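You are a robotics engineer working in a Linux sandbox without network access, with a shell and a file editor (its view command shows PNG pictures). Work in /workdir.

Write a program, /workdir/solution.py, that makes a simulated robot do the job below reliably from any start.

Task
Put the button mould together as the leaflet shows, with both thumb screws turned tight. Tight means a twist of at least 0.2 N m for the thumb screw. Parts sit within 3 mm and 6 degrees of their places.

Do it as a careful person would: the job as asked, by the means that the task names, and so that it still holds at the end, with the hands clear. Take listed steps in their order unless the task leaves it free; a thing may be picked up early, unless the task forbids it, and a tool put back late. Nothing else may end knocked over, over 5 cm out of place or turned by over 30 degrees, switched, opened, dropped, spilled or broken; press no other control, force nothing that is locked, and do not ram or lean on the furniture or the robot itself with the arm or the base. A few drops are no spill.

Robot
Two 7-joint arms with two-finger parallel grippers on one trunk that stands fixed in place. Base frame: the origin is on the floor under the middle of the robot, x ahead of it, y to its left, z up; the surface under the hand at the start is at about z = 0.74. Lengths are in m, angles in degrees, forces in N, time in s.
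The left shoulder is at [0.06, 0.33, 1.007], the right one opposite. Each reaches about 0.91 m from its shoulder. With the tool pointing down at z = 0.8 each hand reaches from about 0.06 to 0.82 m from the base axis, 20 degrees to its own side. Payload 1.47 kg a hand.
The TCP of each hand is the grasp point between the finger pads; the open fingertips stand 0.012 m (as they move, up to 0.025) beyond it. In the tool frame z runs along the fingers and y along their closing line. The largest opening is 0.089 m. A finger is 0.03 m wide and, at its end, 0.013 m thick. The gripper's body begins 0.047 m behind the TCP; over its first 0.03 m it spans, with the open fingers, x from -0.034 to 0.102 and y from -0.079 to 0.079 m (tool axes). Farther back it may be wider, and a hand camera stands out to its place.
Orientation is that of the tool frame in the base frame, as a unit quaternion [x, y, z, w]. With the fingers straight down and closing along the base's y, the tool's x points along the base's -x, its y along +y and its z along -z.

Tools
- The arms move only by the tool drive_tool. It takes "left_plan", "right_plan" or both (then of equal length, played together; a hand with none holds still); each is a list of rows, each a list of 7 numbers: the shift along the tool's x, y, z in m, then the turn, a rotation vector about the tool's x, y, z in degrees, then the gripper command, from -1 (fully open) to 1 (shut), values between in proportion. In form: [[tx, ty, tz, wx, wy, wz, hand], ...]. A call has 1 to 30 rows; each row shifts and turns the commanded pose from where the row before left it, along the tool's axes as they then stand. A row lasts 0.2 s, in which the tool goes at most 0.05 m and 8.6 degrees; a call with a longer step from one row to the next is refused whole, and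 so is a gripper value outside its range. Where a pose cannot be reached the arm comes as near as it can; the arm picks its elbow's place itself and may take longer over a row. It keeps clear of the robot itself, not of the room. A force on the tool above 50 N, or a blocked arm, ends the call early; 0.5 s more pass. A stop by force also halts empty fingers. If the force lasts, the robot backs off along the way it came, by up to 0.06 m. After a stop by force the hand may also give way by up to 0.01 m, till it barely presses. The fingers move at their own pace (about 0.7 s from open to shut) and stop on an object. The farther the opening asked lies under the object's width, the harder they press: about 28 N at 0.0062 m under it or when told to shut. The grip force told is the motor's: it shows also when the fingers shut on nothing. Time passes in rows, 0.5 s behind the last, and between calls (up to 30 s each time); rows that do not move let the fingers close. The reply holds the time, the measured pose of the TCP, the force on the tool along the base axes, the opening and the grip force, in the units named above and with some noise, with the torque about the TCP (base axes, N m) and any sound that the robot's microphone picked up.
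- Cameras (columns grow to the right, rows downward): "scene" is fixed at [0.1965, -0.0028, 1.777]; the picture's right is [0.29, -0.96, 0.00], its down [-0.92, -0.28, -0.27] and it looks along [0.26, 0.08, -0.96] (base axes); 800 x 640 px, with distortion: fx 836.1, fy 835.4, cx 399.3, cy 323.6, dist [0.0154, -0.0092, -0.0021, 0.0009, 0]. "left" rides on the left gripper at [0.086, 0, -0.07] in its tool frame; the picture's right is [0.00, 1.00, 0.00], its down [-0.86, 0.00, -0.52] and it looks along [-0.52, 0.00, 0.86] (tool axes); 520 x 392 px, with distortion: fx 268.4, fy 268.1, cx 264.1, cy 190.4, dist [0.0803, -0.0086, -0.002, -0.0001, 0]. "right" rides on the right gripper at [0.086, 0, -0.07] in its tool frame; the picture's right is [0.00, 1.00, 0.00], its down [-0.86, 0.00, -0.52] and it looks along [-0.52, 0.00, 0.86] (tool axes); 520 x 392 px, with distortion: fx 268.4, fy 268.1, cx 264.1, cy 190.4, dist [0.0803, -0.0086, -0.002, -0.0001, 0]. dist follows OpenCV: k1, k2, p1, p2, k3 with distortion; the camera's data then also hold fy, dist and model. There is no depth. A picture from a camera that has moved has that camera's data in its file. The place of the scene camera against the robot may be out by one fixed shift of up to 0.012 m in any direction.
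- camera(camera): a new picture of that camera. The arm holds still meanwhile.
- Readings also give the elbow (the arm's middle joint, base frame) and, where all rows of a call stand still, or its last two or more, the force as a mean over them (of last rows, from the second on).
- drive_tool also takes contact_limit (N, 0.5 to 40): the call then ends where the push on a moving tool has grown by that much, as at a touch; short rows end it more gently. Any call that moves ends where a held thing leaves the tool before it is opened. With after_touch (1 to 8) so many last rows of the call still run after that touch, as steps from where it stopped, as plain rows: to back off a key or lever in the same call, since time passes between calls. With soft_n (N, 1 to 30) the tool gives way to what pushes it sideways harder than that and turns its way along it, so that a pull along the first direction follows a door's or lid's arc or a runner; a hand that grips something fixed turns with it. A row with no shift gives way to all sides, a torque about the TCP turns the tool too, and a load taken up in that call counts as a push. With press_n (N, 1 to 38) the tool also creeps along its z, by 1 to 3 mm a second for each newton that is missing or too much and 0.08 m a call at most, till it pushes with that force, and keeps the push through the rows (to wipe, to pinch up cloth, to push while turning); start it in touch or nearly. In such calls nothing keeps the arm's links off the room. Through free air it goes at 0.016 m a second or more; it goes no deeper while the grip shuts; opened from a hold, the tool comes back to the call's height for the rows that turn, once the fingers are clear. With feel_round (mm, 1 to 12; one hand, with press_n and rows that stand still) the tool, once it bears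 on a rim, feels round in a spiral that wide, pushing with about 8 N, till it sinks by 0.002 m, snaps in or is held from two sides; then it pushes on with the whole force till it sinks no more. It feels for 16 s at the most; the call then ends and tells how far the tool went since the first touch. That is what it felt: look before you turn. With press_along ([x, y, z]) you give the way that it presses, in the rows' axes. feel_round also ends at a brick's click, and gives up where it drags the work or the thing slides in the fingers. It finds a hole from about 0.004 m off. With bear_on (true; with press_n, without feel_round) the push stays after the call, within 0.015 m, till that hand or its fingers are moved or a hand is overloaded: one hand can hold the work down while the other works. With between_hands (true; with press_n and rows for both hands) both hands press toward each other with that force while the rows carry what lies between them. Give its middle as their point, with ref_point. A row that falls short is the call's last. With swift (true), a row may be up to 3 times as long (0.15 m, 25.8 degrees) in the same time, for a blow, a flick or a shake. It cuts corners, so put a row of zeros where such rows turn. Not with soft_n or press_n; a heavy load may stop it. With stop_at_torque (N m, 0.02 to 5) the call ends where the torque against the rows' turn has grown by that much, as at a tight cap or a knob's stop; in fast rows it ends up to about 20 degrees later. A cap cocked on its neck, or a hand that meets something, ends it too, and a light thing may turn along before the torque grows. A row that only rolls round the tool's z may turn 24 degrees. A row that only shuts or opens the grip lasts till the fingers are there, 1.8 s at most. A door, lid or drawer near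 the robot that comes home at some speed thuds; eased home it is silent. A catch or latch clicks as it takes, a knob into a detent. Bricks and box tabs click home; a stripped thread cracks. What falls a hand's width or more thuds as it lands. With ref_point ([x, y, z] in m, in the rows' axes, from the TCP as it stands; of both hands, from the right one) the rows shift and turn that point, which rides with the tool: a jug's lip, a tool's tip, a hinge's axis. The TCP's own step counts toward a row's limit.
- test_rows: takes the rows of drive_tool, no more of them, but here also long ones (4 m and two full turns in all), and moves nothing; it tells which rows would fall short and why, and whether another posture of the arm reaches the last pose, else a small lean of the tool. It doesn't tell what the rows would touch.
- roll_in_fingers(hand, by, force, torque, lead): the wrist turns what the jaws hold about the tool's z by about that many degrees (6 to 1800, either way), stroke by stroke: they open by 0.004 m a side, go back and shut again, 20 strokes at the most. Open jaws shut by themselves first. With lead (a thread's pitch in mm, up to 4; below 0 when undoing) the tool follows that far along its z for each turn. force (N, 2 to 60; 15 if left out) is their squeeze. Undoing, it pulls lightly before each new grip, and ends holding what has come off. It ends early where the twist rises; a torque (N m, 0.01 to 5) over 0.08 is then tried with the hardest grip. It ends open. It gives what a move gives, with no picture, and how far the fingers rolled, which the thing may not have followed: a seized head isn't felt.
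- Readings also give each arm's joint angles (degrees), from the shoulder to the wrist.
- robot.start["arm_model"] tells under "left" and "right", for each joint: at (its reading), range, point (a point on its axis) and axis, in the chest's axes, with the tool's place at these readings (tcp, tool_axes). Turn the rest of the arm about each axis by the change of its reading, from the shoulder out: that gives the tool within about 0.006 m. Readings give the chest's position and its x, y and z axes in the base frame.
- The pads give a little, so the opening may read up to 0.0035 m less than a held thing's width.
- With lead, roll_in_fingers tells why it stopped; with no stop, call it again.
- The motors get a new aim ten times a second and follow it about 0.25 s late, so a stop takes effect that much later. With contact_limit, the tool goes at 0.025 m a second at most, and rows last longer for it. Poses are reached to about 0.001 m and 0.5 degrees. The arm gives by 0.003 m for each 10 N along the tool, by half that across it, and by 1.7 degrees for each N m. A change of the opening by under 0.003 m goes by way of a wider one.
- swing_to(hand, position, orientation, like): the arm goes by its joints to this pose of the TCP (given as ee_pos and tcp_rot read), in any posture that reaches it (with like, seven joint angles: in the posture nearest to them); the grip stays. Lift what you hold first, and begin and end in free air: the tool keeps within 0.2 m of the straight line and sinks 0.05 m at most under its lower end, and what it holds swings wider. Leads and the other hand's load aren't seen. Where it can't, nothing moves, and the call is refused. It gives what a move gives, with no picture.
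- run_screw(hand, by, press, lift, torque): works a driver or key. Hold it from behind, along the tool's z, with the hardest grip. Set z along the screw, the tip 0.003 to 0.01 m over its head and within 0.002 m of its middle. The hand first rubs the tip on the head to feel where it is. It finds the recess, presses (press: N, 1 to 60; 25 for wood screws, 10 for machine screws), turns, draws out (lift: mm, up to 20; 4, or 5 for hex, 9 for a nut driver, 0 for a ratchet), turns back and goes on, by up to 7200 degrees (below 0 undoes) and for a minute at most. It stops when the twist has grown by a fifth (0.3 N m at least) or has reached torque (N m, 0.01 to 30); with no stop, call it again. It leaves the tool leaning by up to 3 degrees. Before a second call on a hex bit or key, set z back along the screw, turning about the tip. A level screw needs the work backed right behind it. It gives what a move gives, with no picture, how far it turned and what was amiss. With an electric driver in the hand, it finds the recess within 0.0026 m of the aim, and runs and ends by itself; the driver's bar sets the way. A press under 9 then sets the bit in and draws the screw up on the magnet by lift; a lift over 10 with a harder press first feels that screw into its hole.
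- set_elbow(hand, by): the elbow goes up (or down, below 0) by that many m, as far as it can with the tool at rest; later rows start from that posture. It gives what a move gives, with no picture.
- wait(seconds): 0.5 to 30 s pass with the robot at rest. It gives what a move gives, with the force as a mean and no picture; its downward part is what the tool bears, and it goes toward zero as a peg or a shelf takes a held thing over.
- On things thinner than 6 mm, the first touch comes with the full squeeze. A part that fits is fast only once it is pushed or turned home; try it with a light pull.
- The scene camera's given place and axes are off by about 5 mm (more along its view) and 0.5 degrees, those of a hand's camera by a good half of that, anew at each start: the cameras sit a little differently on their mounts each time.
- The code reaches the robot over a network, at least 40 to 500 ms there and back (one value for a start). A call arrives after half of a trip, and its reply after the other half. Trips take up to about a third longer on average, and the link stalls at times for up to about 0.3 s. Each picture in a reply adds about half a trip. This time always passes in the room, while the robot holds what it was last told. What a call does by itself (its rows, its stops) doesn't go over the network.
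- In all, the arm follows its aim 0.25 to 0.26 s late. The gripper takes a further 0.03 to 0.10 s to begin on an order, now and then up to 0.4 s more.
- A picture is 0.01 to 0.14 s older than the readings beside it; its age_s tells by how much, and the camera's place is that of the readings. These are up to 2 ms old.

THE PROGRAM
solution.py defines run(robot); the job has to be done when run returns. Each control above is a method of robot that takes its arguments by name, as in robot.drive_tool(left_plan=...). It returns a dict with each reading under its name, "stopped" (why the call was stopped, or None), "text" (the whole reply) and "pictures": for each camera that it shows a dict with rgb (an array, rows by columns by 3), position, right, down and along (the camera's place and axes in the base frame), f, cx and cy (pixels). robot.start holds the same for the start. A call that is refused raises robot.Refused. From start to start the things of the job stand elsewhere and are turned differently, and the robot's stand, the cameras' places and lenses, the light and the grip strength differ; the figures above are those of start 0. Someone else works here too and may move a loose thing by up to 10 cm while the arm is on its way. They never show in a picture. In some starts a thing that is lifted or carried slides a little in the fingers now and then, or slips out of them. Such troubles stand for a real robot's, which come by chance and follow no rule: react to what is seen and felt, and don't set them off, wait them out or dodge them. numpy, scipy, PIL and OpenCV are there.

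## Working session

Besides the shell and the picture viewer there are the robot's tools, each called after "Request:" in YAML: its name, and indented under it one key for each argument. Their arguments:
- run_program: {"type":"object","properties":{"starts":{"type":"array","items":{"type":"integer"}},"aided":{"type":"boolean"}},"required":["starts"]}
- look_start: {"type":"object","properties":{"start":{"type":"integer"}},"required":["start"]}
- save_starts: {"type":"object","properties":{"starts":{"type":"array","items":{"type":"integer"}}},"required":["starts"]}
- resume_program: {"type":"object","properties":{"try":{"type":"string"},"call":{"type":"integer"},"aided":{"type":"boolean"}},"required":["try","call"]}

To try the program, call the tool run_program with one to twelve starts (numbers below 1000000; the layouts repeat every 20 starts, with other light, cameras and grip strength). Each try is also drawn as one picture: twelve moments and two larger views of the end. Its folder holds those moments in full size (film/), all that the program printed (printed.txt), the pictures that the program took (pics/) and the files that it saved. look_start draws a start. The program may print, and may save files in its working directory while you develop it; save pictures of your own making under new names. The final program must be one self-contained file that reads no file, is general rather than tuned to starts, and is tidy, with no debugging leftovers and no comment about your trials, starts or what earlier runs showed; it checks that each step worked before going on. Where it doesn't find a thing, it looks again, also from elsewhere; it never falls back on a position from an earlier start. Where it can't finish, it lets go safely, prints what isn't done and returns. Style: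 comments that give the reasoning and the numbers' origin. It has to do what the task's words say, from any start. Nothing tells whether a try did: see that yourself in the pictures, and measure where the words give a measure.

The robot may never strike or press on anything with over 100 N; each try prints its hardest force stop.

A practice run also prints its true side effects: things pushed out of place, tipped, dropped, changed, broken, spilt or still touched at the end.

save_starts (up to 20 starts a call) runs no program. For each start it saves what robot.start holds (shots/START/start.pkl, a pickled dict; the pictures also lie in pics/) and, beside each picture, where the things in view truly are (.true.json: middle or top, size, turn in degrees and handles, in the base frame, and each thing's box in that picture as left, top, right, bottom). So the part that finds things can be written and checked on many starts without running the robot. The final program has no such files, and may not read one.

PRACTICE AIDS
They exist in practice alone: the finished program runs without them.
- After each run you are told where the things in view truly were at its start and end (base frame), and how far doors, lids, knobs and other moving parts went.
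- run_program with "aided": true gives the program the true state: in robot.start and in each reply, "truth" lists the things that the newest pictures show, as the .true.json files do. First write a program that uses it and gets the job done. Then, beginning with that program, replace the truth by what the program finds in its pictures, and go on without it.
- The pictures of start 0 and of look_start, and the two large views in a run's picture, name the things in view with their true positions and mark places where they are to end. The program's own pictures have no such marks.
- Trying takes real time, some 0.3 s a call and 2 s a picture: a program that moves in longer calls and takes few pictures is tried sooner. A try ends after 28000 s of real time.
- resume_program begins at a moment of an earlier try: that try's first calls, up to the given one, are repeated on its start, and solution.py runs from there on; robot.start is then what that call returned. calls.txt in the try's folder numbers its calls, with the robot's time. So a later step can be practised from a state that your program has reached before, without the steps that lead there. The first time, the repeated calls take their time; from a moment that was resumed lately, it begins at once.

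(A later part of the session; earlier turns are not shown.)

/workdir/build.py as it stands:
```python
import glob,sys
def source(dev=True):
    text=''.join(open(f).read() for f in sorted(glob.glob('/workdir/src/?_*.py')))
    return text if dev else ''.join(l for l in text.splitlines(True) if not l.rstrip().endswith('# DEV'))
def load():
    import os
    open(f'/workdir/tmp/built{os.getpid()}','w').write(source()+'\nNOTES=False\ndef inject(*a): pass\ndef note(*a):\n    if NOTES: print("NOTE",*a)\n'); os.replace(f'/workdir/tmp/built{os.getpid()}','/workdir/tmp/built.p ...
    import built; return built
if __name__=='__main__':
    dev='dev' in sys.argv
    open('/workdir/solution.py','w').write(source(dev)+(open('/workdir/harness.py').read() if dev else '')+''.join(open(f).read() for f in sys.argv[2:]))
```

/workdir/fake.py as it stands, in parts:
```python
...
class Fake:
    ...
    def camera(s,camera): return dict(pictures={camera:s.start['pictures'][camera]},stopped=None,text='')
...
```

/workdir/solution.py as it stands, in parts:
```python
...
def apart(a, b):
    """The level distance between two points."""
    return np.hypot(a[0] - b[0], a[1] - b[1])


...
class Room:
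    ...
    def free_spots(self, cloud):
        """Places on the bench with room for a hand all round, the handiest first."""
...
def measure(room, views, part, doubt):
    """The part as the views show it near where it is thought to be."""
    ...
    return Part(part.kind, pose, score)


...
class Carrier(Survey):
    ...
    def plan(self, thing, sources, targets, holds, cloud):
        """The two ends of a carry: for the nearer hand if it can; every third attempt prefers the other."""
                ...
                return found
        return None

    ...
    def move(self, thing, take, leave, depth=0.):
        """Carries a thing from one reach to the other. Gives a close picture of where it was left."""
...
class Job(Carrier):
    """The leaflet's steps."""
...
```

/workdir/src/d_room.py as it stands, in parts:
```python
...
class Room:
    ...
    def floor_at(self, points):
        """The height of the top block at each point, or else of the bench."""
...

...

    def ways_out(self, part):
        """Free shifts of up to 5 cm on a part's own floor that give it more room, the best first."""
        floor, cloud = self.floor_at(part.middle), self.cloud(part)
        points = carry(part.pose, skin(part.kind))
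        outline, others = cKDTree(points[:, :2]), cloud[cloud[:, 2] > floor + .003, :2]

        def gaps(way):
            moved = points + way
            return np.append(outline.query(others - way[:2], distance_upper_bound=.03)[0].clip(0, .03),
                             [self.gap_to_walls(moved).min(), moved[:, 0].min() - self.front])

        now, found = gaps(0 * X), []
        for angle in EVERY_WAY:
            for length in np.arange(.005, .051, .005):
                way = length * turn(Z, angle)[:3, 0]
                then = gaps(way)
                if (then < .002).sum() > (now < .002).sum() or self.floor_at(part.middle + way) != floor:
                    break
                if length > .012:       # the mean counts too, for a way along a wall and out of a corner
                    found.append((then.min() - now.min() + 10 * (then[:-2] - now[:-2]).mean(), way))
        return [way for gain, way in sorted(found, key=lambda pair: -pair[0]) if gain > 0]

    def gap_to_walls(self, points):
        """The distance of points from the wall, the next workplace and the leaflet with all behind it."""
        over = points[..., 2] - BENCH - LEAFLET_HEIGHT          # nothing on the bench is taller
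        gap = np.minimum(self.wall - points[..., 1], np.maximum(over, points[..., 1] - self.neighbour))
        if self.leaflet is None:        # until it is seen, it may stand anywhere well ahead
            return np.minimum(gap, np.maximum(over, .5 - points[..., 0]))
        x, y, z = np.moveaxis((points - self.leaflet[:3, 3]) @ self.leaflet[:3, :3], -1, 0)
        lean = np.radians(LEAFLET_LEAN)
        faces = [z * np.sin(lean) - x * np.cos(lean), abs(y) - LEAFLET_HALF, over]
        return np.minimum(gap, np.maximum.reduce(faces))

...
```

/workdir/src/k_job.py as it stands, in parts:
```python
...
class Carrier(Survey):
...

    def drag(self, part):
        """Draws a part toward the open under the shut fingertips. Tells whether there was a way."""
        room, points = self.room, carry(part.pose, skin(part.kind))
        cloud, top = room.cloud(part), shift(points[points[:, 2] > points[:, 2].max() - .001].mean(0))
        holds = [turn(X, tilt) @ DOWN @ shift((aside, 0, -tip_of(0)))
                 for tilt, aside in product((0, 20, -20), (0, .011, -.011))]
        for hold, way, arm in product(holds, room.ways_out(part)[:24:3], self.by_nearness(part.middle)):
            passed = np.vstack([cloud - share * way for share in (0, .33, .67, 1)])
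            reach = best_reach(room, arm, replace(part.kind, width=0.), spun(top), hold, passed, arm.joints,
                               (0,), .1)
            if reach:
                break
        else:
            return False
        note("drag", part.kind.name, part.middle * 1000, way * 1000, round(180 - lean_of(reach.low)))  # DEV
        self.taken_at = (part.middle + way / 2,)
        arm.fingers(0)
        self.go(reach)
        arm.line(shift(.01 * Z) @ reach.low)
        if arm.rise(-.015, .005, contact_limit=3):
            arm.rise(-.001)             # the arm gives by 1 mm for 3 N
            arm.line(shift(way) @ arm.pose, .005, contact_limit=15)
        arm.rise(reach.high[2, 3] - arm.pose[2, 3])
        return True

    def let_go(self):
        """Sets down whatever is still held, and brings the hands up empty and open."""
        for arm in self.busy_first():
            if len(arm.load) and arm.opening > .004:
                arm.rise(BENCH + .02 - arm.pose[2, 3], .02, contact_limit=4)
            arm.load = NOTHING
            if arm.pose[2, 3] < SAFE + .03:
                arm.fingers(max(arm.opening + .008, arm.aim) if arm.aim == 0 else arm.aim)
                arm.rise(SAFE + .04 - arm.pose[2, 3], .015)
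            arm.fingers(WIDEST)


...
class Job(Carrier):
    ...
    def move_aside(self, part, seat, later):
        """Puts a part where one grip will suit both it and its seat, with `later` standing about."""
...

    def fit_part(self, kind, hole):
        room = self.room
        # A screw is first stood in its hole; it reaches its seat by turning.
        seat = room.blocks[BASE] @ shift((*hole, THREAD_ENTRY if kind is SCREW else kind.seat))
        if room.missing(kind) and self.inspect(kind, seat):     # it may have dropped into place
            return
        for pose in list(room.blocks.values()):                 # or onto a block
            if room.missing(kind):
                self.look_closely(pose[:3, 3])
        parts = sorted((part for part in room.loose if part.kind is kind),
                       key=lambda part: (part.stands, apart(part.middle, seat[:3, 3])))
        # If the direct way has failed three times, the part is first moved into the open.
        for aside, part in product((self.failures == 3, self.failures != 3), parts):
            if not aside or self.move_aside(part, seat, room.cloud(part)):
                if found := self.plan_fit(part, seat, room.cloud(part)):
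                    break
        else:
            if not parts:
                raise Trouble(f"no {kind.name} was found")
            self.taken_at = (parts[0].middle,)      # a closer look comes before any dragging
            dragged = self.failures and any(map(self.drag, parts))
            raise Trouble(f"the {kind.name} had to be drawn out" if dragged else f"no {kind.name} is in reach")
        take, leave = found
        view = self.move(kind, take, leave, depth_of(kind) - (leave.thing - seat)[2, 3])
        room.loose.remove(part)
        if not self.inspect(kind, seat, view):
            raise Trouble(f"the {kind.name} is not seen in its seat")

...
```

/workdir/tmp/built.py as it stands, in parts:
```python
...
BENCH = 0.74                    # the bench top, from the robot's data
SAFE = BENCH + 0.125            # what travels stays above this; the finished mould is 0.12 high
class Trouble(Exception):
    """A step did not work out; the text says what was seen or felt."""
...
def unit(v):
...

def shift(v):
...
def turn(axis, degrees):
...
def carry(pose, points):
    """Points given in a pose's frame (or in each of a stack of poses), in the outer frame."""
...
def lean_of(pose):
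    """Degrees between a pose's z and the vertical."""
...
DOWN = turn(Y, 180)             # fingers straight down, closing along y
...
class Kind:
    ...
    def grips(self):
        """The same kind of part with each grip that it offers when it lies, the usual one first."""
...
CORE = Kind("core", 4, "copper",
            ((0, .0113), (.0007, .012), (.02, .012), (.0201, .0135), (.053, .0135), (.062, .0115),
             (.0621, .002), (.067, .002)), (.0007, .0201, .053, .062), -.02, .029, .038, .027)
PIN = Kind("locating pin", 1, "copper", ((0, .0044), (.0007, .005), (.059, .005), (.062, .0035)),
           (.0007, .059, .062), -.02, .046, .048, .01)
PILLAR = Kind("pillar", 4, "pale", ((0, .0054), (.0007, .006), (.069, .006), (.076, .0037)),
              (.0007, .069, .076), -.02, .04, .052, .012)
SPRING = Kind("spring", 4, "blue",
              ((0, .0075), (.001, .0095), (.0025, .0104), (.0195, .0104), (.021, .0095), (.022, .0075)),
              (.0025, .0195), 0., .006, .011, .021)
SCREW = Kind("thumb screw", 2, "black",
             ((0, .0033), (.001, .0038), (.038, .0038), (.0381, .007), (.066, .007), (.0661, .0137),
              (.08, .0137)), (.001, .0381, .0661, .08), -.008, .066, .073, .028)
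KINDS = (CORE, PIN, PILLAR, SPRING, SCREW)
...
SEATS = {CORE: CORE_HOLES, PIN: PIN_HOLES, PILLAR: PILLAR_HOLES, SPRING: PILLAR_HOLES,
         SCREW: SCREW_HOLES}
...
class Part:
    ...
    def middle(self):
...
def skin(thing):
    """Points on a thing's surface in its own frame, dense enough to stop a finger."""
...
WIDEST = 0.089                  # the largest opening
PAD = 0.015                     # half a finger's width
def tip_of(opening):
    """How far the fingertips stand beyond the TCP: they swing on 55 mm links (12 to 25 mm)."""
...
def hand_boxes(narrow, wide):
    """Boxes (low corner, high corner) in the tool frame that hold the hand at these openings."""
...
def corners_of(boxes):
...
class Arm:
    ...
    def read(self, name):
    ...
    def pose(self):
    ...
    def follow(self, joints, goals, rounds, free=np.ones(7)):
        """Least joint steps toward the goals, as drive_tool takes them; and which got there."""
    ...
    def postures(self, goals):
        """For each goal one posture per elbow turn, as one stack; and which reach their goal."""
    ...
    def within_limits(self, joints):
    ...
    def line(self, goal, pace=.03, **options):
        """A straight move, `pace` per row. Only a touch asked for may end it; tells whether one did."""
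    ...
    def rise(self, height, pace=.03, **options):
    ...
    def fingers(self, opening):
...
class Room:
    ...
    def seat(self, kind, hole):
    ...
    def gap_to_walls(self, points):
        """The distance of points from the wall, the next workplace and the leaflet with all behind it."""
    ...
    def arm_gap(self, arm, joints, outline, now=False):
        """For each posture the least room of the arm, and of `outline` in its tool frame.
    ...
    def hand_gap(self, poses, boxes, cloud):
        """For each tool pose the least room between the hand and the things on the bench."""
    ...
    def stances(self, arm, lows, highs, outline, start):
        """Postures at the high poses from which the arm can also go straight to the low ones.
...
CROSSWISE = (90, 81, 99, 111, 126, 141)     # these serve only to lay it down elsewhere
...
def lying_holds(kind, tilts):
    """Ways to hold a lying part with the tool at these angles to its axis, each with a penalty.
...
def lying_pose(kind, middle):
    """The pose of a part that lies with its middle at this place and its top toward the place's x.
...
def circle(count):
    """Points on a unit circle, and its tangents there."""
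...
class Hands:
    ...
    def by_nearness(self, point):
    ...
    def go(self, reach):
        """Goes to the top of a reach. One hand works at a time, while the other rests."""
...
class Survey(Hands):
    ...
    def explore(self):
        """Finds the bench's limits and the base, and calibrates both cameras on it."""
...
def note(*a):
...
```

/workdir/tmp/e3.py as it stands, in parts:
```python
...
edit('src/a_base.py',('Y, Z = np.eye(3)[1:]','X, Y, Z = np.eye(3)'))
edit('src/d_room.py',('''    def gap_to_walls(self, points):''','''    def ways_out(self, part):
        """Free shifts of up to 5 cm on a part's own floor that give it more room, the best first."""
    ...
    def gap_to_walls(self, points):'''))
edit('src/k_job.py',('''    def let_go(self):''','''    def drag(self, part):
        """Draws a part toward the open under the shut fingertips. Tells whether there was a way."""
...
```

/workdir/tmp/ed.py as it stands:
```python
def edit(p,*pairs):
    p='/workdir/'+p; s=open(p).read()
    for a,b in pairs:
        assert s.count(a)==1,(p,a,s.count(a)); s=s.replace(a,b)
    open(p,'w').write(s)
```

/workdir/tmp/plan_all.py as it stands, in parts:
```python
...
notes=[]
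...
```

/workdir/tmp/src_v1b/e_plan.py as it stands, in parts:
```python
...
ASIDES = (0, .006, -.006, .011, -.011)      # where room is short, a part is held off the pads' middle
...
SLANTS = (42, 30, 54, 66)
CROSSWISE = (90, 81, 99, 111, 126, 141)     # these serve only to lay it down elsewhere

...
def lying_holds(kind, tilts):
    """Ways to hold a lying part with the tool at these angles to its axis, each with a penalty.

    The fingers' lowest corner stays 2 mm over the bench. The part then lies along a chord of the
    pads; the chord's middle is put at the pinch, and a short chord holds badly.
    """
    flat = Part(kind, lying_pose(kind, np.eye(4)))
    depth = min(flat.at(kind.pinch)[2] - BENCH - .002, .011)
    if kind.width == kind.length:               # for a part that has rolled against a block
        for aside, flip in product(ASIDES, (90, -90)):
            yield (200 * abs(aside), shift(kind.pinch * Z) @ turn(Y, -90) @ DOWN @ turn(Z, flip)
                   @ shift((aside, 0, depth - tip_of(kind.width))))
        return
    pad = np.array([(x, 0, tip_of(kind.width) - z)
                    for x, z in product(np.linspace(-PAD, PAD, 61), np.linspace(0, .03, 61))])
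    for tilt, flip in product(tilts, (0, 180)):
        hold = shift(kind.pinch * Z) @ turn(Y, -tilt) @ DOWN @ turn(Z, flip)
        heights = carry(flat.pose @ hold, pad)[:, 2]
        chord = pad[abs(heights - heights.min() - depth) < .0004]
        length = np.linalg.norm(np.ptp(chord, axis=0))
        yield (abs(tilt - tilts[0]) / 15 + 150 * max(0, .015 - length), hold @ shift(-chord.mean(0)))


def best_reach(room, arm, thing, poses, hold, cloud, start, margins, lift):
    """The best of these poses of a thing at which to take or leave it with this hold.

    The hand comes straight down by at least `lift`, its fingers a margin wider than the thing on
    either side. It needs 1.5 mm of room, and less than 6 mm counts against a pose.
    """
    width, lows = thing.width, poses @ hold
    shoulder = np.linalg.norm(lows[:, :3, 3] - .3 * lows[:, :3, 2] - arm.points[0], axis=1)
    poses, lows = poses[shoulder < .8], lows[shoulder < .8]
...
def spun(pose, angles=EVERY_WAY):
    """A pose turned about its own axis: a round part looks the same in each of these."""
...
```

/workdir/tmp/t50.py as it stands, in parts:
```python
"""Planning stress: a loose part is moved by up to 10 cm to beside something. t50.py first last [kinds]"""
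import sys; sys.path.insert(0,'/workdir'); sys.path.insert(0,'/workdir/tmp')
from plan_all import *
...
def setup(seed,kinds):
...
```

```bash
cd /workdir; cp tmp/solution_v1.py solution.py; grep -h FAIL tmp/*.txt | sort -n | uniq | cut -c1-150 | head -20; ls -la tmp/*.txt
```

```text
100 L15 thumb screw 2 at [ 0.78 -0.19] gap 16 to wall/leaflet: FAIL no thumb screw is within reach 1 
130 L14 spring 4 at [0.71 0.47] gap 4 to wall/leaflet: FAIL no spring is within reach 10 
133 L10 thumb screw 2 at [0.78 0.03] gap 3 to wall/leaflet: FAIL no thumb screw is within reach 1 
158 L8 thumb screw 2 at [0.55 0.12] gap 4 to pin block: FAIL no thumb screw is within reach 4 
197 L18 thumb screw 2 at [ 0.68 -0.05] gap 4 to wall/leaflet: FAIL no thumb screw is within reach 3 
-rw-r--r-- 1 agent agent 12571 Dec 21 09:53 tmp/o.txt
-rw-r--r-- 1 agent agent   233 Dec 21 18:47 tmp/o0.txt
-rw-r--r-- 1 agent agent  7454 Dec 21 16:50 tmp/o1.txt
-rw-r--r-- 1 agent agent   695 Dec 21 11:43 tmp/p0.txt
-rw-r--r-- 1 agent agent  1025 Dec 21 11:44 tmp/p1.txt
-rw-r--r-- 1 agent agent   664 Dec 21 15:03 tmp/pa0.txt
-rw-r--r-- 1 agent agent   811 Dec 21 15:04 tmp/pa1.txt
-rw-r--r-- 1 agent agent   780 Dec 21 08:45 tmp/trace.txt
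```

```bash
cd /workdir; cat > tmp/e4.py <<'EOF'
import sys; sys.path.insert(0,'/workdir/tmp')
from ed import edit
s=open('/workdir/src/k_job.py').read()
a=s.index('    def drag('); b=s.index('    def let_go(')
new='''    def push_out(self, part):
        """Pushes a part toward the open with the shut fingers. Tells whether there was a way."""
        for arm in self.by_nearness(part.middle):
            if found := plan_push(self.room, part, arm):
                break
        else:
            return False
        reach, stroke = found
        note("push", part.kind.name, part.middle * 1000, stroke * 1000, round(180 - lean_of(reach.low)), part, stroke)  # DEV
        self.taken_at = (part.middle + stroke / 2,)
        arm.fingers(0)
        self.go(reach)
        arm.line(shift(.04 * Z) @ reach.low)
        if not arm.line(reach.low, .01, contact_limit=4):
            arm.line(shift(stroke) @ reach.low, .005, contact_limit=4)      # no part weighs over 3 N
        arm.rise(reach.high[2, 3] - arm.pose[2, 3], .02)
        return True

'''
open('/workdir/src/k_job.py','w').write(s[:a]+new+s[b:])
edit('src/k_job.py',('''      # a closer look comes before any dragging
            dragged = self.failures and any(map(self.drag, parts))
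            raise Trouble(f"the {kind.name} had to be drawn out" if dragged else f"no {kind.name} is in reach")
''','''      # a closer look comes before any pushing
            if self.failures and any(map(self.push_out, parts)):
                raise Trouble(f"the {kind.name} had to be pushed into the open first")
            raise Trouble(f"no {kind.name} is within reach")
'''))
open('/workdir/src/e_plan.py','a').write('''

def plan_push(room, part, arm):
    """A Reach that puts the shut fingers behind a part, and their stroke toward the open; or None."""
    points, cloud = carry(part.pose, skin(part.kind)), room.cloud(part)
    ways, shut = room.ways_out(part), replace(part.kind, width=0.)
    # The shut fingertips are 14 by 30 mm. They stand 4 mm behind the part, and 3 mm over its floor.
    for tilt, (yaw, half), way in product((0, 20, -20), ((0, .007), (90, PAD)), ways):
        behind = ((part.middle - points) @ unit(way)).max() + .004 + half
        height = room.floor_at(part.middle) + .003 + PAD * abs(np.sin(np.radians(tilt)))
        heading = np.degrees(np.arctan2(way[1], way[0]))
        start = shift((*(part.middle - behind * unit(way))[:2], height)) @ turn(Z, heading + 90 + yaw)
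        stroke, hold = way + .004 * unit(way), turn(Y, tilt) @ DOWN @ shift(-tip_of(0) * Z)
        passed = np.vstack([points, *(cloud - share * stroke for share in (0, .33, .67, 1))])
        if reach := best_reach(room, arm, shut, spun(start, (0, 180)), hold, passed, arm.joints, (0,), .1):
            return reach, stroke
    return None
''')
edit('src/d_room.py',('''        return [way for gain, way in sorted(found, key=lambda pair: -pair[0]) if gain > 0]''','''        return [way for gain, way in sorted(found, key=lambda pair: -pair[0]) if gain > 0]'''))
EOF
python3 tmp/e4.py
cat > tmp/t56.py <<'EOF'
import sys; sys.path.insert(0,'/workdir'); sys.path.insert(0,'/workdir/tmp')
from t50 import *
def attempt(job,kind,hole,part,text):
    t=time.time(); log=[]
    for job.failures in range(1,7):
        notes.clear()
        try: job.fit_part(kind,hole); log.append('ok'); break
        except B.Trouble as e:
            p=[n for n in notes if n[0]=='push']
            if not p: log.append('FAIL '+str(e)); break
            stroke=p[0][-1]; part.pose=shift(stroke-.004*unit(stroke))@part.pose; log.append(f'push {np.round(stroke[:2]*1000)} t{p[0][4]}'); job.let_go()
    print(text,log,round(time.time()-t),flush=True)
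if __name__=='__main__':
  for seed in range(int(sys.argv[1]),int(sys.argv[2])) if len(sys.argv)==3 else map(int,sys.argv[1:]):
    got=setup(seed,[CORE,SPRING,SPRING,SCREW])
    if got: attempt(*got)
EOF
export OMP_NUM_THREADS=1; ulimit -v 3000000; timeout 500 python3 tmp/t56.py 100 130 133 158 197
```

```text
100 L15 thumb screw 2 at [ 0.78 -0.19] gap 16 to wall/leaflet: ['push [-22.  38.] t20', 'FAIL no thumb screw is within reach'] 24
130 L14 spring 4 at [0.71 0.47] gap 4 to wall/leaflet: ['FAIL no spring is within reach'] 26
133 L10 thumb screw 2 at [0.78 0.03] gap 3 to wall/leaflet: ['FAIL no thumb screw is within reach'] 28
158 L8 thumb screw 2 at [0.55 0.12] gap 4 to pin block: ['FAIL no thumb screw is within reach'] 29
197 L18 thumb screw 2 at [ 0.68 -0.05] gap 4 to wall/leaflet: ['FAIL no thumb screw is within reach'] 53
```

```bash
cd /workdir; cat > tmp/t57.py <<'EOF'
"""Planning stress: a pin, pillar or core lies fallen near where it stood."""
import sys; sys.path.insert(0,'/workdir'); sys.path.insert(0,'/workdir/tmp')
from t56 import *
def fallen(seed):
    r=np.random.default_rng(seed); s=int(r.integers(20)); kind=[PIN,PILLAR,PILLAR,CORE][r.integers(4)]
    job=J(fake.Fake(B,s)); job.s=s; job.explore(); room=job.room
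    for k in KINDS:
        if k is kind: break
        room.fitted+=[Part(k,room.seat(k,h)) for h in SEATS[k]]
        room.loose=[p for p in room.loose if p.kind is not k]
    own=[p for p in room.loose if p.kind is kind]; part=own[r.integers(len(own))]; n=kind.count-1
    for p,h in zip([p for p in own if p is not part],SEATS[kind][::-1]): room.loose.remove(p); room.fitted.append(Part(kind,room.seat(kind,h)))
    cloud=room.cloud(part); tree=cKDTree(cloud[:,:2])
    for _ in range(900):
        a=r.uniform(0,2*np.pi); mid=part.middle+r.uniform(.02,.12)*np.array([np.cos(a),np.sin(a),0])
        pose=lying_pose(kind,shift(mid)@turn(Z,r.uniform(0,360)))
        pts=carry(pose,skin(kind)); gap=tree.query(pts[:,:2])[0].min(); wall=room.gap_to_walls(pts).min()
        if min(gap,wall)>.003 and pts[:,0].min()>room.front and room.floor_at(mid)==BENCH: break
    else: return None
    part.pose=pose; room.missing=lambda k:0
    return job,kind,SEATS[kind][::-1][n],part,f'{seed} L{s} {kind.name} at {part.middle[:2].round(3)} gap {1000*gap:.0f} wall {1000*wall:.0f}:'
if __name__=='__main__':
  for seed in range(int(sys.argv[1]),int(sys.argv[2])) if len(sys.argv)==3 else map(int,sys.argv[1:]):
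    got=fallen(seed)
    if got: attempt(*got)
EOF
export OMP_NUM_THREADS=1; ulimit -v 3000000
timeout 1700 python3 tmp/t57.py 0 60 > tmp/o0.txt 2>&1 &
timeout 1700 python3 tmp/t57.py 60 120 > tmp/o1.txt 2>&1; wait; cat tmp/o0.txt tmp/o1.txt | wc -l; cat tmp/o0.txt tmp/o1.txt | grep -v "\['ok'\]" | cut -c1-200
```

```text
Still running in the background as job /tmp/bash_jobs.1000/afc9a9e32fb3 (pid 3214).
```

```bash
cat /tmp/bash_jobs.1000/afc9a9e32fb3/stdout | cut -c1-200; cat /tmp/bash_jobs.1000/afc9a9e32fb3/stderr | tail -3
```

```text
120
0 L17 pillar at [0.26 0.34] gap 16 wall 103: ['push [-29. -17.] t20', 'FAIL no pillar is within reach'] 27
19 L11 pillar at [0.28 0.39] gap 12 wall 74: ['push [-28.   8.] t0', 'push [15. 25.] t20', 'ok'] 67
36 L7 locating pin at [ 0.56 -0.01] gap 9 wall 82: ['FAIL no locating pin is within reach'] 25
40 L11 pillar at [0.25 0.27] gap 19 wall 180: ['FAIL the right arm has no free way'] 13
41 L13 core at [0.52 0.43] gap 75 wall 21: ['FAIL no core is within reach'] 29
54 L6 locating pin at [ 0.57 -0.02] gap 12 wall 3: ['FAIL no locating pin is within reach'] 20
68 L9 pillar at [0.31 0.18] gap 21 wall 224: ['FAIL the right arm has no free way'] 3
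102 L8 locating pin at [0.61 0.08] gap 6 wall 75: ['FAIL no locating pin is within reach'] 51
105 L5 pillar at [0.24 0.24] gap 34 wall 252: ['push [16.  9.] t20', 'FAIL no pillar is within reach'] 34
106 L10 core at [0.49 0.44] gap 88 wall 25: ['FAIL no core is within reach'] 34
109 L11 pillar at [0.24 0.27] gap 48 wall 172: ['push [13. 13.] t20', 'FAIL no pillar is within reach'] 31
110 L11 core at [0.38 0.43] gap 17 wall 33: ['push [13. 13.] t0', 'FAIL no core is within reach'] 20
```

```bash
cd /workdir; cat > tmp/t58.py <<'EOF'
import sys; sys.path.insert(0,'/workdir'); sys.path.insert(0,'/workdir/tmp')
from t57 import *
for seed in map(int,sys.argv[1:]):
    job,kind,hole,part,text=fallen(seed); room=job.room; cloud=room.cloud(part)
    print(text,'yaw',round(np.degrees(np.arctan2(part.pose[1,2],part.pose[0,2]))))
    for grip in list(kind.grips())[::len(list(kind.grips()))-1]:
      for pen,hold in lying_holds(grip,(90,111,141,66,42)):
        low=part.pose@hold; g=room.hand_gap(low[None],hand_boxes(grip.width,min(WIDEST,grip.width+.008)),cloud)[0]
        if g<.0015: continue
        out=[]
        for arm in job.arms:
            high=shift((SAFE-BENCH+.005)*Z)@low; outline=corners_of(hand_boxes(grip.width,grip.width+.022))
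            j,ok=arm.postures(high[None]); lim=ok&arm.within_limits(j); s=f'{arm.side[0]} ik{ok.sum()} lim{lim.sum()}'
            if ok.any() and not lim.any(): s+=' '+str(((j[ok]<arm.limits[:,0])|(j[ok]>arm.limits[:,1])).sum(0))
            if lim.any():
                j=j[lim]; gh=room.arm_gap(arm,j,outline); lo=j
                for sh in (.5,1): lo,r=arm.follow(lo,np.repeat((high+sh*(low-high))[None],len(j),0),5)
                s+=f' lowlim{(r&arm.within_limits(lo)).sum()} gap {gh.max()*1000:.0f}/{room.arm_gap(arm,lo,outline).max()*1000:.0f} sing{(abs(lo-j)[:,2]<.35).sum()} elb{np.degrees(j[:,3]).min():.0f}'
            out.append(s+f' ->{len(room.stances(arm,low[None],high[None],outline,arm.joints))}')
        print('  ',round(grip.width*1000),'lean',round(180-lean_of(low)),'z',np.round(low[:2,2],1),'x',np.round(low[:2,0],1),' | '.join(out))
EOF
export OMP_NUM_THREADS=1; ulimit -v 3000000; timeout 300 python3 tmp/t58.py 109 105 41
```

```text
109 L11 pillar at [0.24 0.27] gap 48 wall 172: yaw 75
   12 lean 0 z [-0. -0.] x [-0.3 -1. ] l ik7 lim0 [0 0 0 7 0 0 0] ->0 | r ik11 lim6 lowlim5 gap -124/-82 sing6 elb71 ->0
   12 lean 0 z [-0. -0.] x [0.3 1. ] l ik7 lim0 [0 0 0 7 0 0 0] ->0 | r ik11 lim11 lowlim10 gap -124/-82 sing11 elb71 ->0
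   12 lean 21 z [0.1 0.3] x [-0.2 -0.9] l ik8 lim2 lowlim0 gap -160/-85 sing1 elb166 ->0 | r ik11 lim7 lowlim7 gap -64/-15 sing7 elb99 ->0
   12 lean 21 z [0.1 0.3] x [0.2 0.9] l ik8 lim2 lowlim0 gap -159/-85 sing1 elb166 ->0 | r ik11 lim11 lowlim11 gap -64/-15 sing11 elb99 ->0
   12 lean 51 z [0.2 0.7] x [0.2 0.6] l ik9 lim8 lowlim3 gap 34/-21 sing7 elb159 ->0 | r ik9 lim6 lowlim0 gap -43/-26 sing6 elb125 ->0
   12 lean 24 z [-0.1 -0.4] x [-0.2 -0.9] l ik8 lim3 lowlim0 gap 23/-25 sing2 elb165 ->0 | r ik0 lim0 ->0
   12 lean 24 z [-0.1 -0.4] x [0.2 0.9] l ik8 lim3 lowlim0 gap 23/-25 sing2 elb165 ->0 | r ik0 lim0 ->0
   12 lean 48 z [-0.2 -0.7] x [-0.2 -0.6] l ik9 lim8 lowlim7 gap -58/-58 sing7 elb159 ->0 | r ik0 lim0 ->0
   76 lean 0 z [-0. -0.] x [-1.   0.3] l ik7 lim0 [0 0 0 7 0 0 3] ->0 | r ik11 lim11 lowlim10 gap -116/-71 sing11 elb77 ->0
   76 lean 0 z [-0. -0.] x [ 1.  -0.3] l ik7 lim0 [0 0 0 7 0 0 0] ->0 | r ik11 lim11 lowlim10 gap -116/-71 sing11 elb77 ->0
   76 lean 0 z [-0. -0.] x [-1.   0.3] l ik7 lim0 [0 2 0 7 0 0 2] ->0 | r ik11 lim11 lowlim10 gap -111/-68 sing11 elb77 ->0
   76 lean 0 z [-0. -0.] x [ 1.  -0.3] l ik7 lim0 [0 0 0 7 0 0 0] ->0 | r ik11 lim11 lowlim10 gap -121/-74 sing11 elb77 ->0
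   76 lean 0 z [-0. -0.] x [-1.   0.3] l ik7 lim0 [0 0 0 7 0 0 3] ->0 | r ik11 lim11 lowlim10 gap -121/-74 sing11 elb77 ->0
   76 lean 0 z [-0. -0.] x [ 1.  -0.3] l ik7 lim0 [0 2 0 7 0 0 0] ->0 | r ik11 lim11 lowlim10 gap -111/-68 sing11 elb77 ->0
   76 lean 0 z [-0. -0.] x [-1.   0.3] l ik7 lim0 [0 2 0 7 0 0 2] ->0 | r ik11 lim11 lowlim10 gap -107/-66 sing11 elb77 ->0
   76 lean 0 z [-0. -0.] x [ 1.  -0.3] l ik7 lim0 [0 0 0 7 0 0 0] ->0 | r ik11 lim11 lowlim10 gap -124/-76 sing11 elb77 ->0
   76 lean 0 z [-0. -0.] x [-1.   0.3] l ik7 lim0 [0 0 0 7 0 0 3] ->0 | r ik11 lim11 lowlim10 gap -124/-76 sing11 elb77 ->0
   76 lean 0 z [-0. -0.] x [ 1.  -0.3] l ik7 lim0 [0 2 0 7 0 0 0] ->0 | r ik11 lim11 lowlim10 gap -107/-66 sing11 elb77 ->0
105 L5 pillar at [0.24 0.24] gap 34 wall 252: yaw -77
   12 lean 0 z [-0.  0.] x [-0.2  1. ] l ik7 lim4 lowlim0 gap 30/-20 sing2 elb167 ->0 | r ik11 lim11 lowlim11 gap -95/-63 sing11 elb89 ->0
   12 lean 0 z [-0.  0.] x [ 0.2 -1. ] l ik7 lim4 lowlim0 gap 30/-20 sing2 elb167 ->0 | r ik11 lim10 lowlim9 gap -95/-63 sing10 elb89 ->0
   12 lean 21 z [ 0.1 -0.3] x [-0.2  0.9] l ik7 lim0 [0 2 0 7 0 0 0] ->0 | r ik11 lim11 lowlim10 gap -111/-58 sing11 elb59 ->0
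   12 lean 21 z [ 0.1 -0.3] x [ 0.2 -0.9] l ik7 lim0 [0 2 0 7 0 0 0] ->0 | r ik11 lim10 lowlim8 gap -111/-58 sing10 elb59 ->0
   12 lean 51 z [ 0.2 -0.8] x [ 0.1 -0.6] l ik9 lim0 [0 2 0 8 0 1 0] ->0 | r ik0 lim0 ->0
   12 lean 24 z [-0.1  0.4] x [-0.2  0.9] l ik9 lim8 lowlim8 gap 54/26 sing6 elb150 ->4 | r ik11 lim10 lowlim10 gap -46/26 sing10 elb111 ->0
   76 lean 0 z [-0.  0.] x [1.  0.2] l ik7 lim0 [0 0 0 7 0 0 0] ->0 | r ik11 lim11 lowlim10 gap -104/-63 sing11 elb86 ->0
   76 lean 0 z [-0.  0.] x [-1.  -0.2] l ik7 lim0 [0 0 0 7 0 0 1] ->0 | r ik11 lim11 lowlim10 gap -104/-63 sing11 elb86 ->0
   76 lean 0 z [-0.  0.] x [1.  0.2] l ik7 lim2 lowlim0 gap 22/-36 sing0 elb169 ->0 | r ik11 lim11 lowlim10 gap -109/-66 sing11 elb85 ->0
   76 lean 0 z [-0.  0.] x [-1.  -0.2] l ik7 lim0 [0 0 0 7 0 0 1] ->0 | r ik11 lim11 lowlim10 gap -99/-60 sing11 elb87 ->0
   76 lean 0 z [-0.  0.] x [1.  0.2] l ik7 lim0 [0 0 0 7 0 0 0] ->0 | r ik11 lim11 lowlim10 gap -99/-60 sing11 elb87 ->0
   76 lean 0 z [-0.  0.] x [-1.  -0.2] l ik7 lim1 lowlim0 gap -133/-75 sing0 elb169 ->0 | r ik11 lim11 lowlim10 gap -109/-66 sing11 elb85 ->0
   76 lean 0 z [-0.  0.] x [1.  0.2] l ik7 lim2 lowlim0 gap 22/-32 sing0 elb168 ->0 | r ik11 lim11 lowlim10 gap -113/-69 sing11 elb84 ->0
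   76 lean 0 z [-0.  0.] x [-1.  -0.2] l ik7 lim0 [0 0 0 7 0 0 1] ->0 | r ik11 lim11 lowlim11 gap -94/-57 sing11 elb87 ->0
   76 lean 0 z [-0.  0.] x [1.  0.2] l ik7 lim0 [0 0 0 7 0 0 0] ->0 | r ik11 lim11 lowlim11 gap -94/-57 sing11 elb87 ->0
   76 lean 0 z [-0.  0.] x [-1.  -0.2] l ik7 lim1 lowlim0 gap -130/-67 sing0 elb168 ->0 | r ik11 lim11 lowlim10 gap -113/-69 sing11 elb84 ->0
41 L13 core at [0.52 0.43] gap 75 wall 21: yaw -143
   27 lean 0 z [0. 0.] x [0.8 0.6] l ik11 lim11 lowlim11 gap -29/-29 sing9 elb121 ->0 | r ik0 lim0 ->0
   27 lean 0 z [0. 0.] x [-0.8 -0.6] l ik11 lim9 lowlim7 gap -26/-7 sing9 elb124 ->0 | r ik0 lim0 ->0
   27 lean 21 z [-0.3 -0.2] x [0.7 0.6] l ik11 lim11 lowlim11 gap -57/-57 sing11 elb98 ->0 | r ik0 lim0 ->0
   27 lean 21 z [-0.3 -0.2] x [-0.7 -0.6] l ik11 lim8 lowlim7 gap -80/-74 sing8 elb98 ->0 | r ik0 lim0 ->0
   27 lean 51 z [-0.6 -0.5] x [-0.5 -0.4] l ik11 lim6 lowlim5 gap -150/-145 sing6 elb62 ->0 | r ik0 lim0 ->0
   27 lean 24 z [0.3 0.2] x [0.7 0.5] l ik9 lim9 lowlim9 gap -4/-4 sing8 elb142 ->0 | r ik0 lim0 ->0
   27 lean 24 z [0.3 0.2] x [-0.7 -0.5] l ik9 lim9 lowlim9 gap 8/8 sing8 elb142 ->0 | r ik0 lim0 ->0
   27 lean 48 z [0.6 0.4] x [0.5 0.4] l ik9 lim9 lowlim0 gap 15/-14 sing9 elb146 ->0 | r ik0 lim0 ->0
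   67 lean 0 z [0. 0.] x [ 0.6 -0.8] l ik11 lim11 lowlim11 gap -9/-9 sing9 elb120 ->0 | r ik0 lim0 ->0
   67 lean 0 z [0. 0.] x [-0.6  0.8] l ik11 lim11 lowlim11 gap -51/-51 sing9 elb120 ->0 | r ik0 lim0 ->0
   67 lean 0 z [0. 0.] x [ 0.6 -0.8] l ik11 lim11 lowlim11 gap -5/-5 sing11 elb120 ->0 | r ik0 lim0 ->0
   67 lean 0 z [0. 0.] x [-0.6  0.8] l ik11 lim11 lowlim11 gap -56/-56 sing9 elb121 ->0 | r ik0 lim0 ->0
   67 lean 0 z [0. 0.] x [ 0.6 -0.8] l ik11 lim11 lowlim11 gap -14/-14 sing9 elb121 ->0 | r ik0 lim0 ->0
   67 lean 0 z [0. 0.] x [-0.6  0.8] l ik11 lim11 lowlim11 gap -46/-46 sing11 elb120 ->0 | r ik0 lim0 ->0
   67 lean 0 z [0. 0.] x [ 0.6 -0.8] l ik11 lim11 lowlim11 gap -1/-1 sing11 elb119 ->0 | r ik0 lim0 ->0
   67 lean 0 z [0. 0.] x [-0.6  0.8] l ik11 lim11 lowlim11 gap -60/-60 sing9 elb121 ->0 | r ik0 lim0 ->0
   67 lean 0 z [0. 0.] x [ 0.6 -0.8] l ik11 lim11 lowlim11 gap -18/-18 sing9 elb121 ->0 | r ik0 lim0 ->0
   67 lean 0 z [0. 0.] x [-0.6  0.8] l ik11 lim11 lowlim11 gap -42/-42 sing11 elb119 ->0 | r ik0 lim0 ->0
```

```bash
cd /workdir; cat > tmp/e5.py <<'EOF'
import sys; sys.path.insert(0,'/workdir/tmp')
from ed import edit
s=open('/workdir/src/e_plan.py').read()
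a=s.index('    if kind.width == kind.length:'); b=s.index('def best_reach(')
new='''    pad = np.array([(x, 0, tip_of(kind.width) - z)
                    for x, z in product(np.linspace(-PAD, PAD, 61), np.linspace(0, .03, 61))])
    if kind.width == kind.length:       # gripped end to end, the tool leans round the part's axis instead
        ways = [(abs(roll) / 15, turn(Z, roll) @ turn(Y, -90) @ DOWN @ turn(Z, flip), (0,) if roll else ASIDES)
                for roll, flip in product((0, 20, -20, 35, -35), (90, -90))]
    else:
        ways = [(abs(tilt - tilts[0]) / 15, turn(Y, -tilt) @ DOWN @ turn(Z, flip), (0,))
                for tilt, flip in product(tilts, (0, 180))]
    for penalty, turned, asides in ways:
        hold = shift(kind.pinch * Z) @ turned
        heights = carry(flat.pose @ hold, pad)[:, 2]
        chord = pad[abs(heights - heights.min() - depth) < .0004]
        penalty += 150 * max(0, .015 - np.linalg.norm(np.ptp(chord, axis=0)))
        for aside in asides:
            yield penalty + 200 * abs(aside), hold @ shift(aside * X - chord.mean(0))


'''
open('/workdir/src/e_plan.py','w').write(s[:a]+new+s[b:])
edit('src/e_plan.py',('CROSSWISE = (90, 81, 99, 111, 126, 141)     # these serve only to lay it down elsewhere','CROSSWISE = (90, 81, 99, 111, 126, 141, *SLANTS)        # any angle serves to lay it down elsewhere'))
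edit('tmp/t56.py',("if not p: log.append('FAIL '+str(e)); break","if not p and 'free way' in str(e): log.append('noway'); job.let_go(); continue\n            if not p: log.append('FAIL '+str(e)); break"),("log.append('ok'); break","log.append('ok'); text+=' '+' '.join(n[1] for n in notes if n[0]=='move'); break"))
EOF
python3 tmp/e5.py; export OMP_NUM_THREADS=1; ulimit -v 3000000
timeout 570 python3 tmp/t57.py 0 19 36 40 41 54 > tmp/o0.txt 2>&1 &
timeout 570 python3 tmp/t57.py 68 102 105 106 109 110 > tmp/o1.txt 2>&1; wait; cat tmp/o0.txt tmp/o1.txt | cut -c1-200
```

```text
0 L17 pillar at [0.26 0.34] gap 16 wall 103: pil76L20/20:5* pil12R36/54:4 ['ok'] 33
19 L11 pillar at [0.28 0.39] gap 12 wall 74: pil12L24/24:3* pil12R36/54:4 ['ok'] 24
36 L7 locating pin at [ 0.56 -0.01] gap 9 wall 82: ['FAIL no locating pin is within reach'] 40
40 L11 pillar at [0.25 0.27] gap 19 wall 180: pil12L24/24:3* pil12R36/54:4 ['ok'] 24
41 L13 core at [0.52 0.43] gap 75 wall 21: cor27L36/36:5* cor27L36/54:4 ['ok'] 22
54 L6 locating pin at [ 0.57 -0.02] gap 12 wall 3: ['FAIL no locating pin is within reach'] 26
68 L9 pillar at [0.31 0.18] gap 21 wall 224: pil12R36/54:7 ['noway', 'noway', 'noway', 'ok'] 42
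102 L8 locating pin at [0.61 0.08] gap 6 wall 75: ['FAIL no locating pin is within reach'] 72
105 L5 pillar at [0.24 0.24] gap 34 wall 252: pil12L24/24:3* pil12R36/54:4 ['ok'] 36
106 L10 core at [0.49 0.44] gap 88 wall 25: cor67L20/20:5* cor27L36/54:4 ['ok'] 18
109 L11 pillar at [0.24 0.27] gap 48 wall 172: pil76L20/20:3* pil12R36/54:5 ['ok'] 23
110 L11 core at [0.38 0.43] gap 17 wall 33: cor67L20/20:3* cor27R36/54:5 ['ok'] 20
```

```bash
cd /workdir; cat > tmp/t59.py <<'EOF'
import sys; sys.path.insert(0,'/workdir'); sys.path.insert(0,'/workdir/tmp')
from t57 import *
ims=[]
for seed in map(int,sys.argv[1:]):
    job,kind,hole,part,text=fallen(seed); room=job.room; cloud=room.cloud(part)
    print(text,'yaw',round(np.degrees(np.arctan2(part.pose[1,2],part.pose[0,2]))))
    for grip in kind.grips():
        rows=[]
        for pen,hold in lying_holds(grip,CROSSWISE):
            low=part.pose@hold; g=room.hand_gap(low[None],hand_boxes(grip.width,min(WIDEST,grip.width+.008)),cloud)[0]
            if g>.0015: rows.append((round(180-lean_of(low)),round(g*1000),[int(bool(best_reach(room,a,grip,part.pose[None],hold,cloud,a.joints,(.011,.007,.004),.1))) for a in job.arms]))
        print('  ',grip.pinch,grip.width,rows)
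    im=np.full((400,400,3),255,np.uint8); c=part.middle
    g=np.stack(np.meshgrid(np.arange(400),np.arange(400),indexing='ij'),-1); P3=np.dstack([c[0]-(g[...,0]-200)/1500,c[1]-(g[...,1]-200)/1500,np.full((400,400),BENCH)])
    im[room.gap_to_walls(P3)<0]=200
    for pts,col in ((cloud,(0,0,0)),(carry(part.pose,skin(kind)),(0,0,255))):
        for p in pts: cv2.circle(im,(int(200-(p[1]-c[1])*1500),int(200-(p[0]-c[0])*1500)),1,col,-1)
    ims.append(im)
cv2.imwrite('tmp/m.png',np.hstack(ims))
EOF
export OMP_NUM_THREADS=1; ulimit -v 3000000; timeout 400 python3 tmp/t59.py 36 54 102 | cut -c1-300
```

```text
36 L7 locating pin at [ 0.56 -0.01] gap 9 wall 82: yaw 101
   0.048 0.01 []
   0.022 0.01 []
   0.061 0.01 []
   0.001 0.01 []
   0.031 0.062 []
54 L6 locating pin at [ 0.57 -0.02] gap 12 wall 3: yaw -120
   0.048 0.01 []
   0.022 0.01 []
   0.061 0.01 []
   0.001 0.01 [(0, 2, [0, 0]), (0, 2, [0, 0]), (9, 2, [0, 0]), (9, 2, [0, 0]), (9, 2, [0, 0]), (9, 2, [0, 0]), (36, 2, [0, 0]), (36, 2, [0, 0]), (51, 5, [0, 0])]
   0.031 0.062 [(0, 5, [0, 0]), (0, 5, [0, 0]), (0, 5, [0, 0]), (0, 5, [0, 0])]
102 L8 locating pin at [0.61 0.08] gap 6 wall 75: yaw -79
   0.048 0.01 []
   0.022 0.01 []
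   0.061 0.01 []
   0.001 0.01 []
   0.031 0.062 []
```

View /workdir/tmp/m.png

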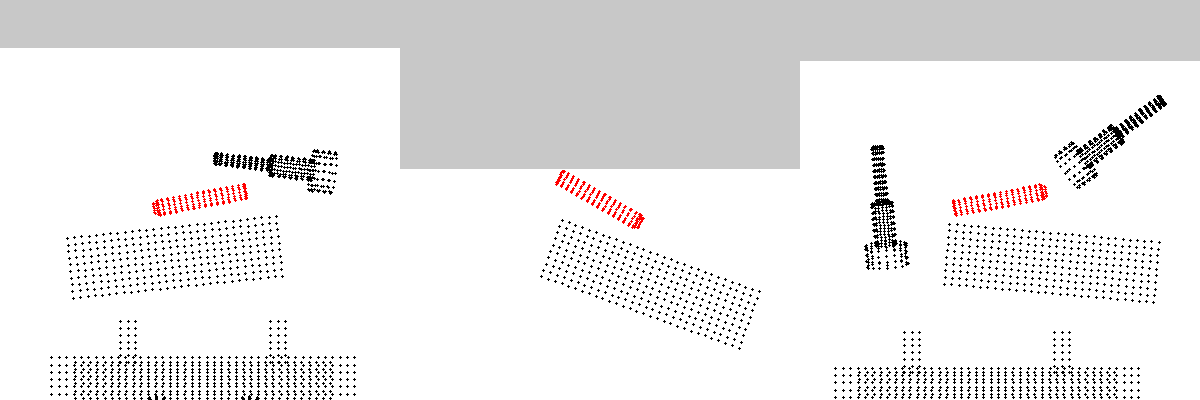

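```bash
cd /workdir; cat > tmp/e6.py <<'EOF'
import sys; sys.path.insert(0,'/workdir/tmp')
from ed import edit
def cut(p,a,b):
    s=open('/workdir/'+p).read(); i=s.index(a); j=s.index(b) if b else len(s); open('/workdir/'+p,'w').write(s[:i]+s[j:])
cut('src/k_job.py','    def push_out(','    def let_go(')
cut('src/d_room.py','    def ways_out(','    def gap_to_walls(')
cut('src/e_plan.py','\n\ndef plan_push(',None)
edit('src/k_job.py',('''            self.taken_at = (parts[0].middle,)      # a closer look comes before any pushing
            if self.failures and any(map(self.push_out, parts)):
                raise Trouble(f"the {kind.name} had to be pushed into the open first")
''','''            if self.failures and any(map(self.unblock, parts)):
                raise Trouble(f"another part had to be moved out of the {kind.name}'s way")
            self.taken_at = (parts[0].middle,)      # so that it gets a closer look
'''),('''    def fit_part(self, kind, hole):''','''    def unblock(self, part):
        """Moves aside a loose part that stands within a finger's width of this one, if it can."""
        room, points = self.room, cKDTree(carry(part.pose, skin(part.kind)))
        return any(self.move_aside(other, room.seat(other.kind, SEATS[other.kind][0]), room.cloud(other))
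                   for other in room.loose if other.kind is not part.kind
                   and points.query(carry(other.pose, skin(other.kind)))[0].min() < 2 * PAD)

    def fit_part(self, kind, hole):'''))
edit('src/e_plan.py',('''        ways = [(abs(roll) / 15, turn(Z, roll) @ turn(Y, -90) @ DOWN @ turn(Z, flip), (0,) if roll else ASIDES)
''','''        ways = [(abs(roll) / 15, turn(Z, roll) @ turn(Y, -90) @ DOWN @ turn(Z, flip), [0] if roll else ASIDES)
'''),('DOWN @ turn(Z, flip), (0,))','DOWN @ turn(Z, flip), [0])'))
edit('tmp/t56.py',("if not p and 'free way' in str(e): log.append('noway')","if not p and ('free way' in str(e) or 'another part' in str(e)): log.append(str(e)[:14])"))
EOF
python3 tmp/e6.py; tail -5 src/e_plan.py; export OMP_NUM_THREADS=1; ulimit -v 3000000
timeout 570 python3 tmp/t57.py 36 54 102 > tmp/o0.txt 2>&1 &
timeout 570 python3 tmp/t56.py 100 130 133 158 197 > tmp/o1.txt 2>&1; wait; cat tmp/o0.txt tmp/o1.txt | cut -c1-200; timeout 200 python3 tmp/t52.py .8 .01 | tail -30 | grep -v '^[-0-9]'
```

```text
            continue
        leave = best_reach(room, arm, thing, targets, hold, cloud, take.joints, (.004, .0025), .1)
        if leave is not None and penalty + take.cost + leave.cost < least:
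            best, least = (take, leave), penalty + take.cost + leave.cost
    return best
36 L7 locating pin at [ 0.56 -0.01] gap 9 wall 82: pin62R0/0:4* pin10L36/54:5 ['another part h', 'ok'] 35
54 L6 locating pin at [ 0.57 -0.02] gap 12 wall 3: ['FAIL no locating pin is within reach'] 6
102 L8 locating pin at [0.61 0.08] gap 6 wall 75: pin10R0/0:5* pin10L36/54:5 ['another part h', 'ok'] 21
100 L15 thumb screw 2 at [ 0.78 -0.19] gap 16 to wall/leaflet: ['FAIL no thumb screw is within reach'] 2
130 L14 spring 4 at [0.71 0.47] gap 4 to wall/leaflet: ['FAIL no spring is within reach'] 11
133 L10 thumb screw 2 at [0.78 0.03] gap 3 to wall/leaflet: ['FAIL no thumb screw is within reach'] 2
158 L8 thumb screw 2 at [0.55 0.12] gap 4 to pin block: ['FAIL no thumb screw is within reach'] 9
197 L18 thumb screw 2 at [ 0.68 -0.05] gap 4 to wall/leaflet: ['FAIL no thumb screw is within reach'] 5
ok ['pin62R20/20:3*', 'pin10R36/54:5']
ok ['pin62R20/20:3*', 'pin10R36/54:5']
```

```bash
cd /workdir; cp tmp/inject3.py tmp/inject5.py; cat >> tmp/inject5.py <<'EOF'

# ---- a fallen part is first moved once by a leaning end-to-end grip
_fit = Job.fit_part
TESTED = []
def fit_part(self, kind, hole):
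    room = self.room
    for part in [p for p in room.loose if p.kind is kind and abs(lean_of(p.pose) - 90) < 4 and p.middle[2] < BENCH + .02]:
        if kind is SCREW or (kind, hole) in TESTED: break
        TESTED.append((kind, hole))
        grip, cloud, roll = list(kind.grips())[-1], room.cloud(part), RNG.choice((20, 20, 35))
        holds = [(p, h) for p, h in lying_holds(grip, ()) if abs(180 - lean_of(part.pose @ h) - roll) < 5]
        if not self.plan(grip, part.pose[None], part.pose[None], holds, cloud): print('no leaning grip on', kind.name, roll); break
        for spot, yaw in product(room.free_spots(cloud), (180, 135, 225, 90, 270)):
            moved = Part(kind, lying_pose(kind, shift(spot) @ turn(Z, yaw)))
            if found := self.plan(grip, part.pose[None], moved.pose[None], holds, cloud):
                print('leaning grip', kind.name, roll)
                view = self.move(grip, *found); part.pose = measure(room, [view], moved, .006).pose
                T = self.robot.camera(camera=found[0].arm.side)['truth']
                o = min(T, key=lambda o: apart(o['centre'], moved.middle))
                print('   left', o['name'], np.round((o['centre'] - moved.middle) * 1000), 'seen off by', np.round((o['centre'] - part.middle) * 1000))
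                break
    _fit(self, kind, hole)
Job.fit_part = fit_part
EOF
python3 build.py dev tmp/inject5.py; python3 -c "import ast;ast.parse(open('solution.py').read())"
```

```text
(no output)
```

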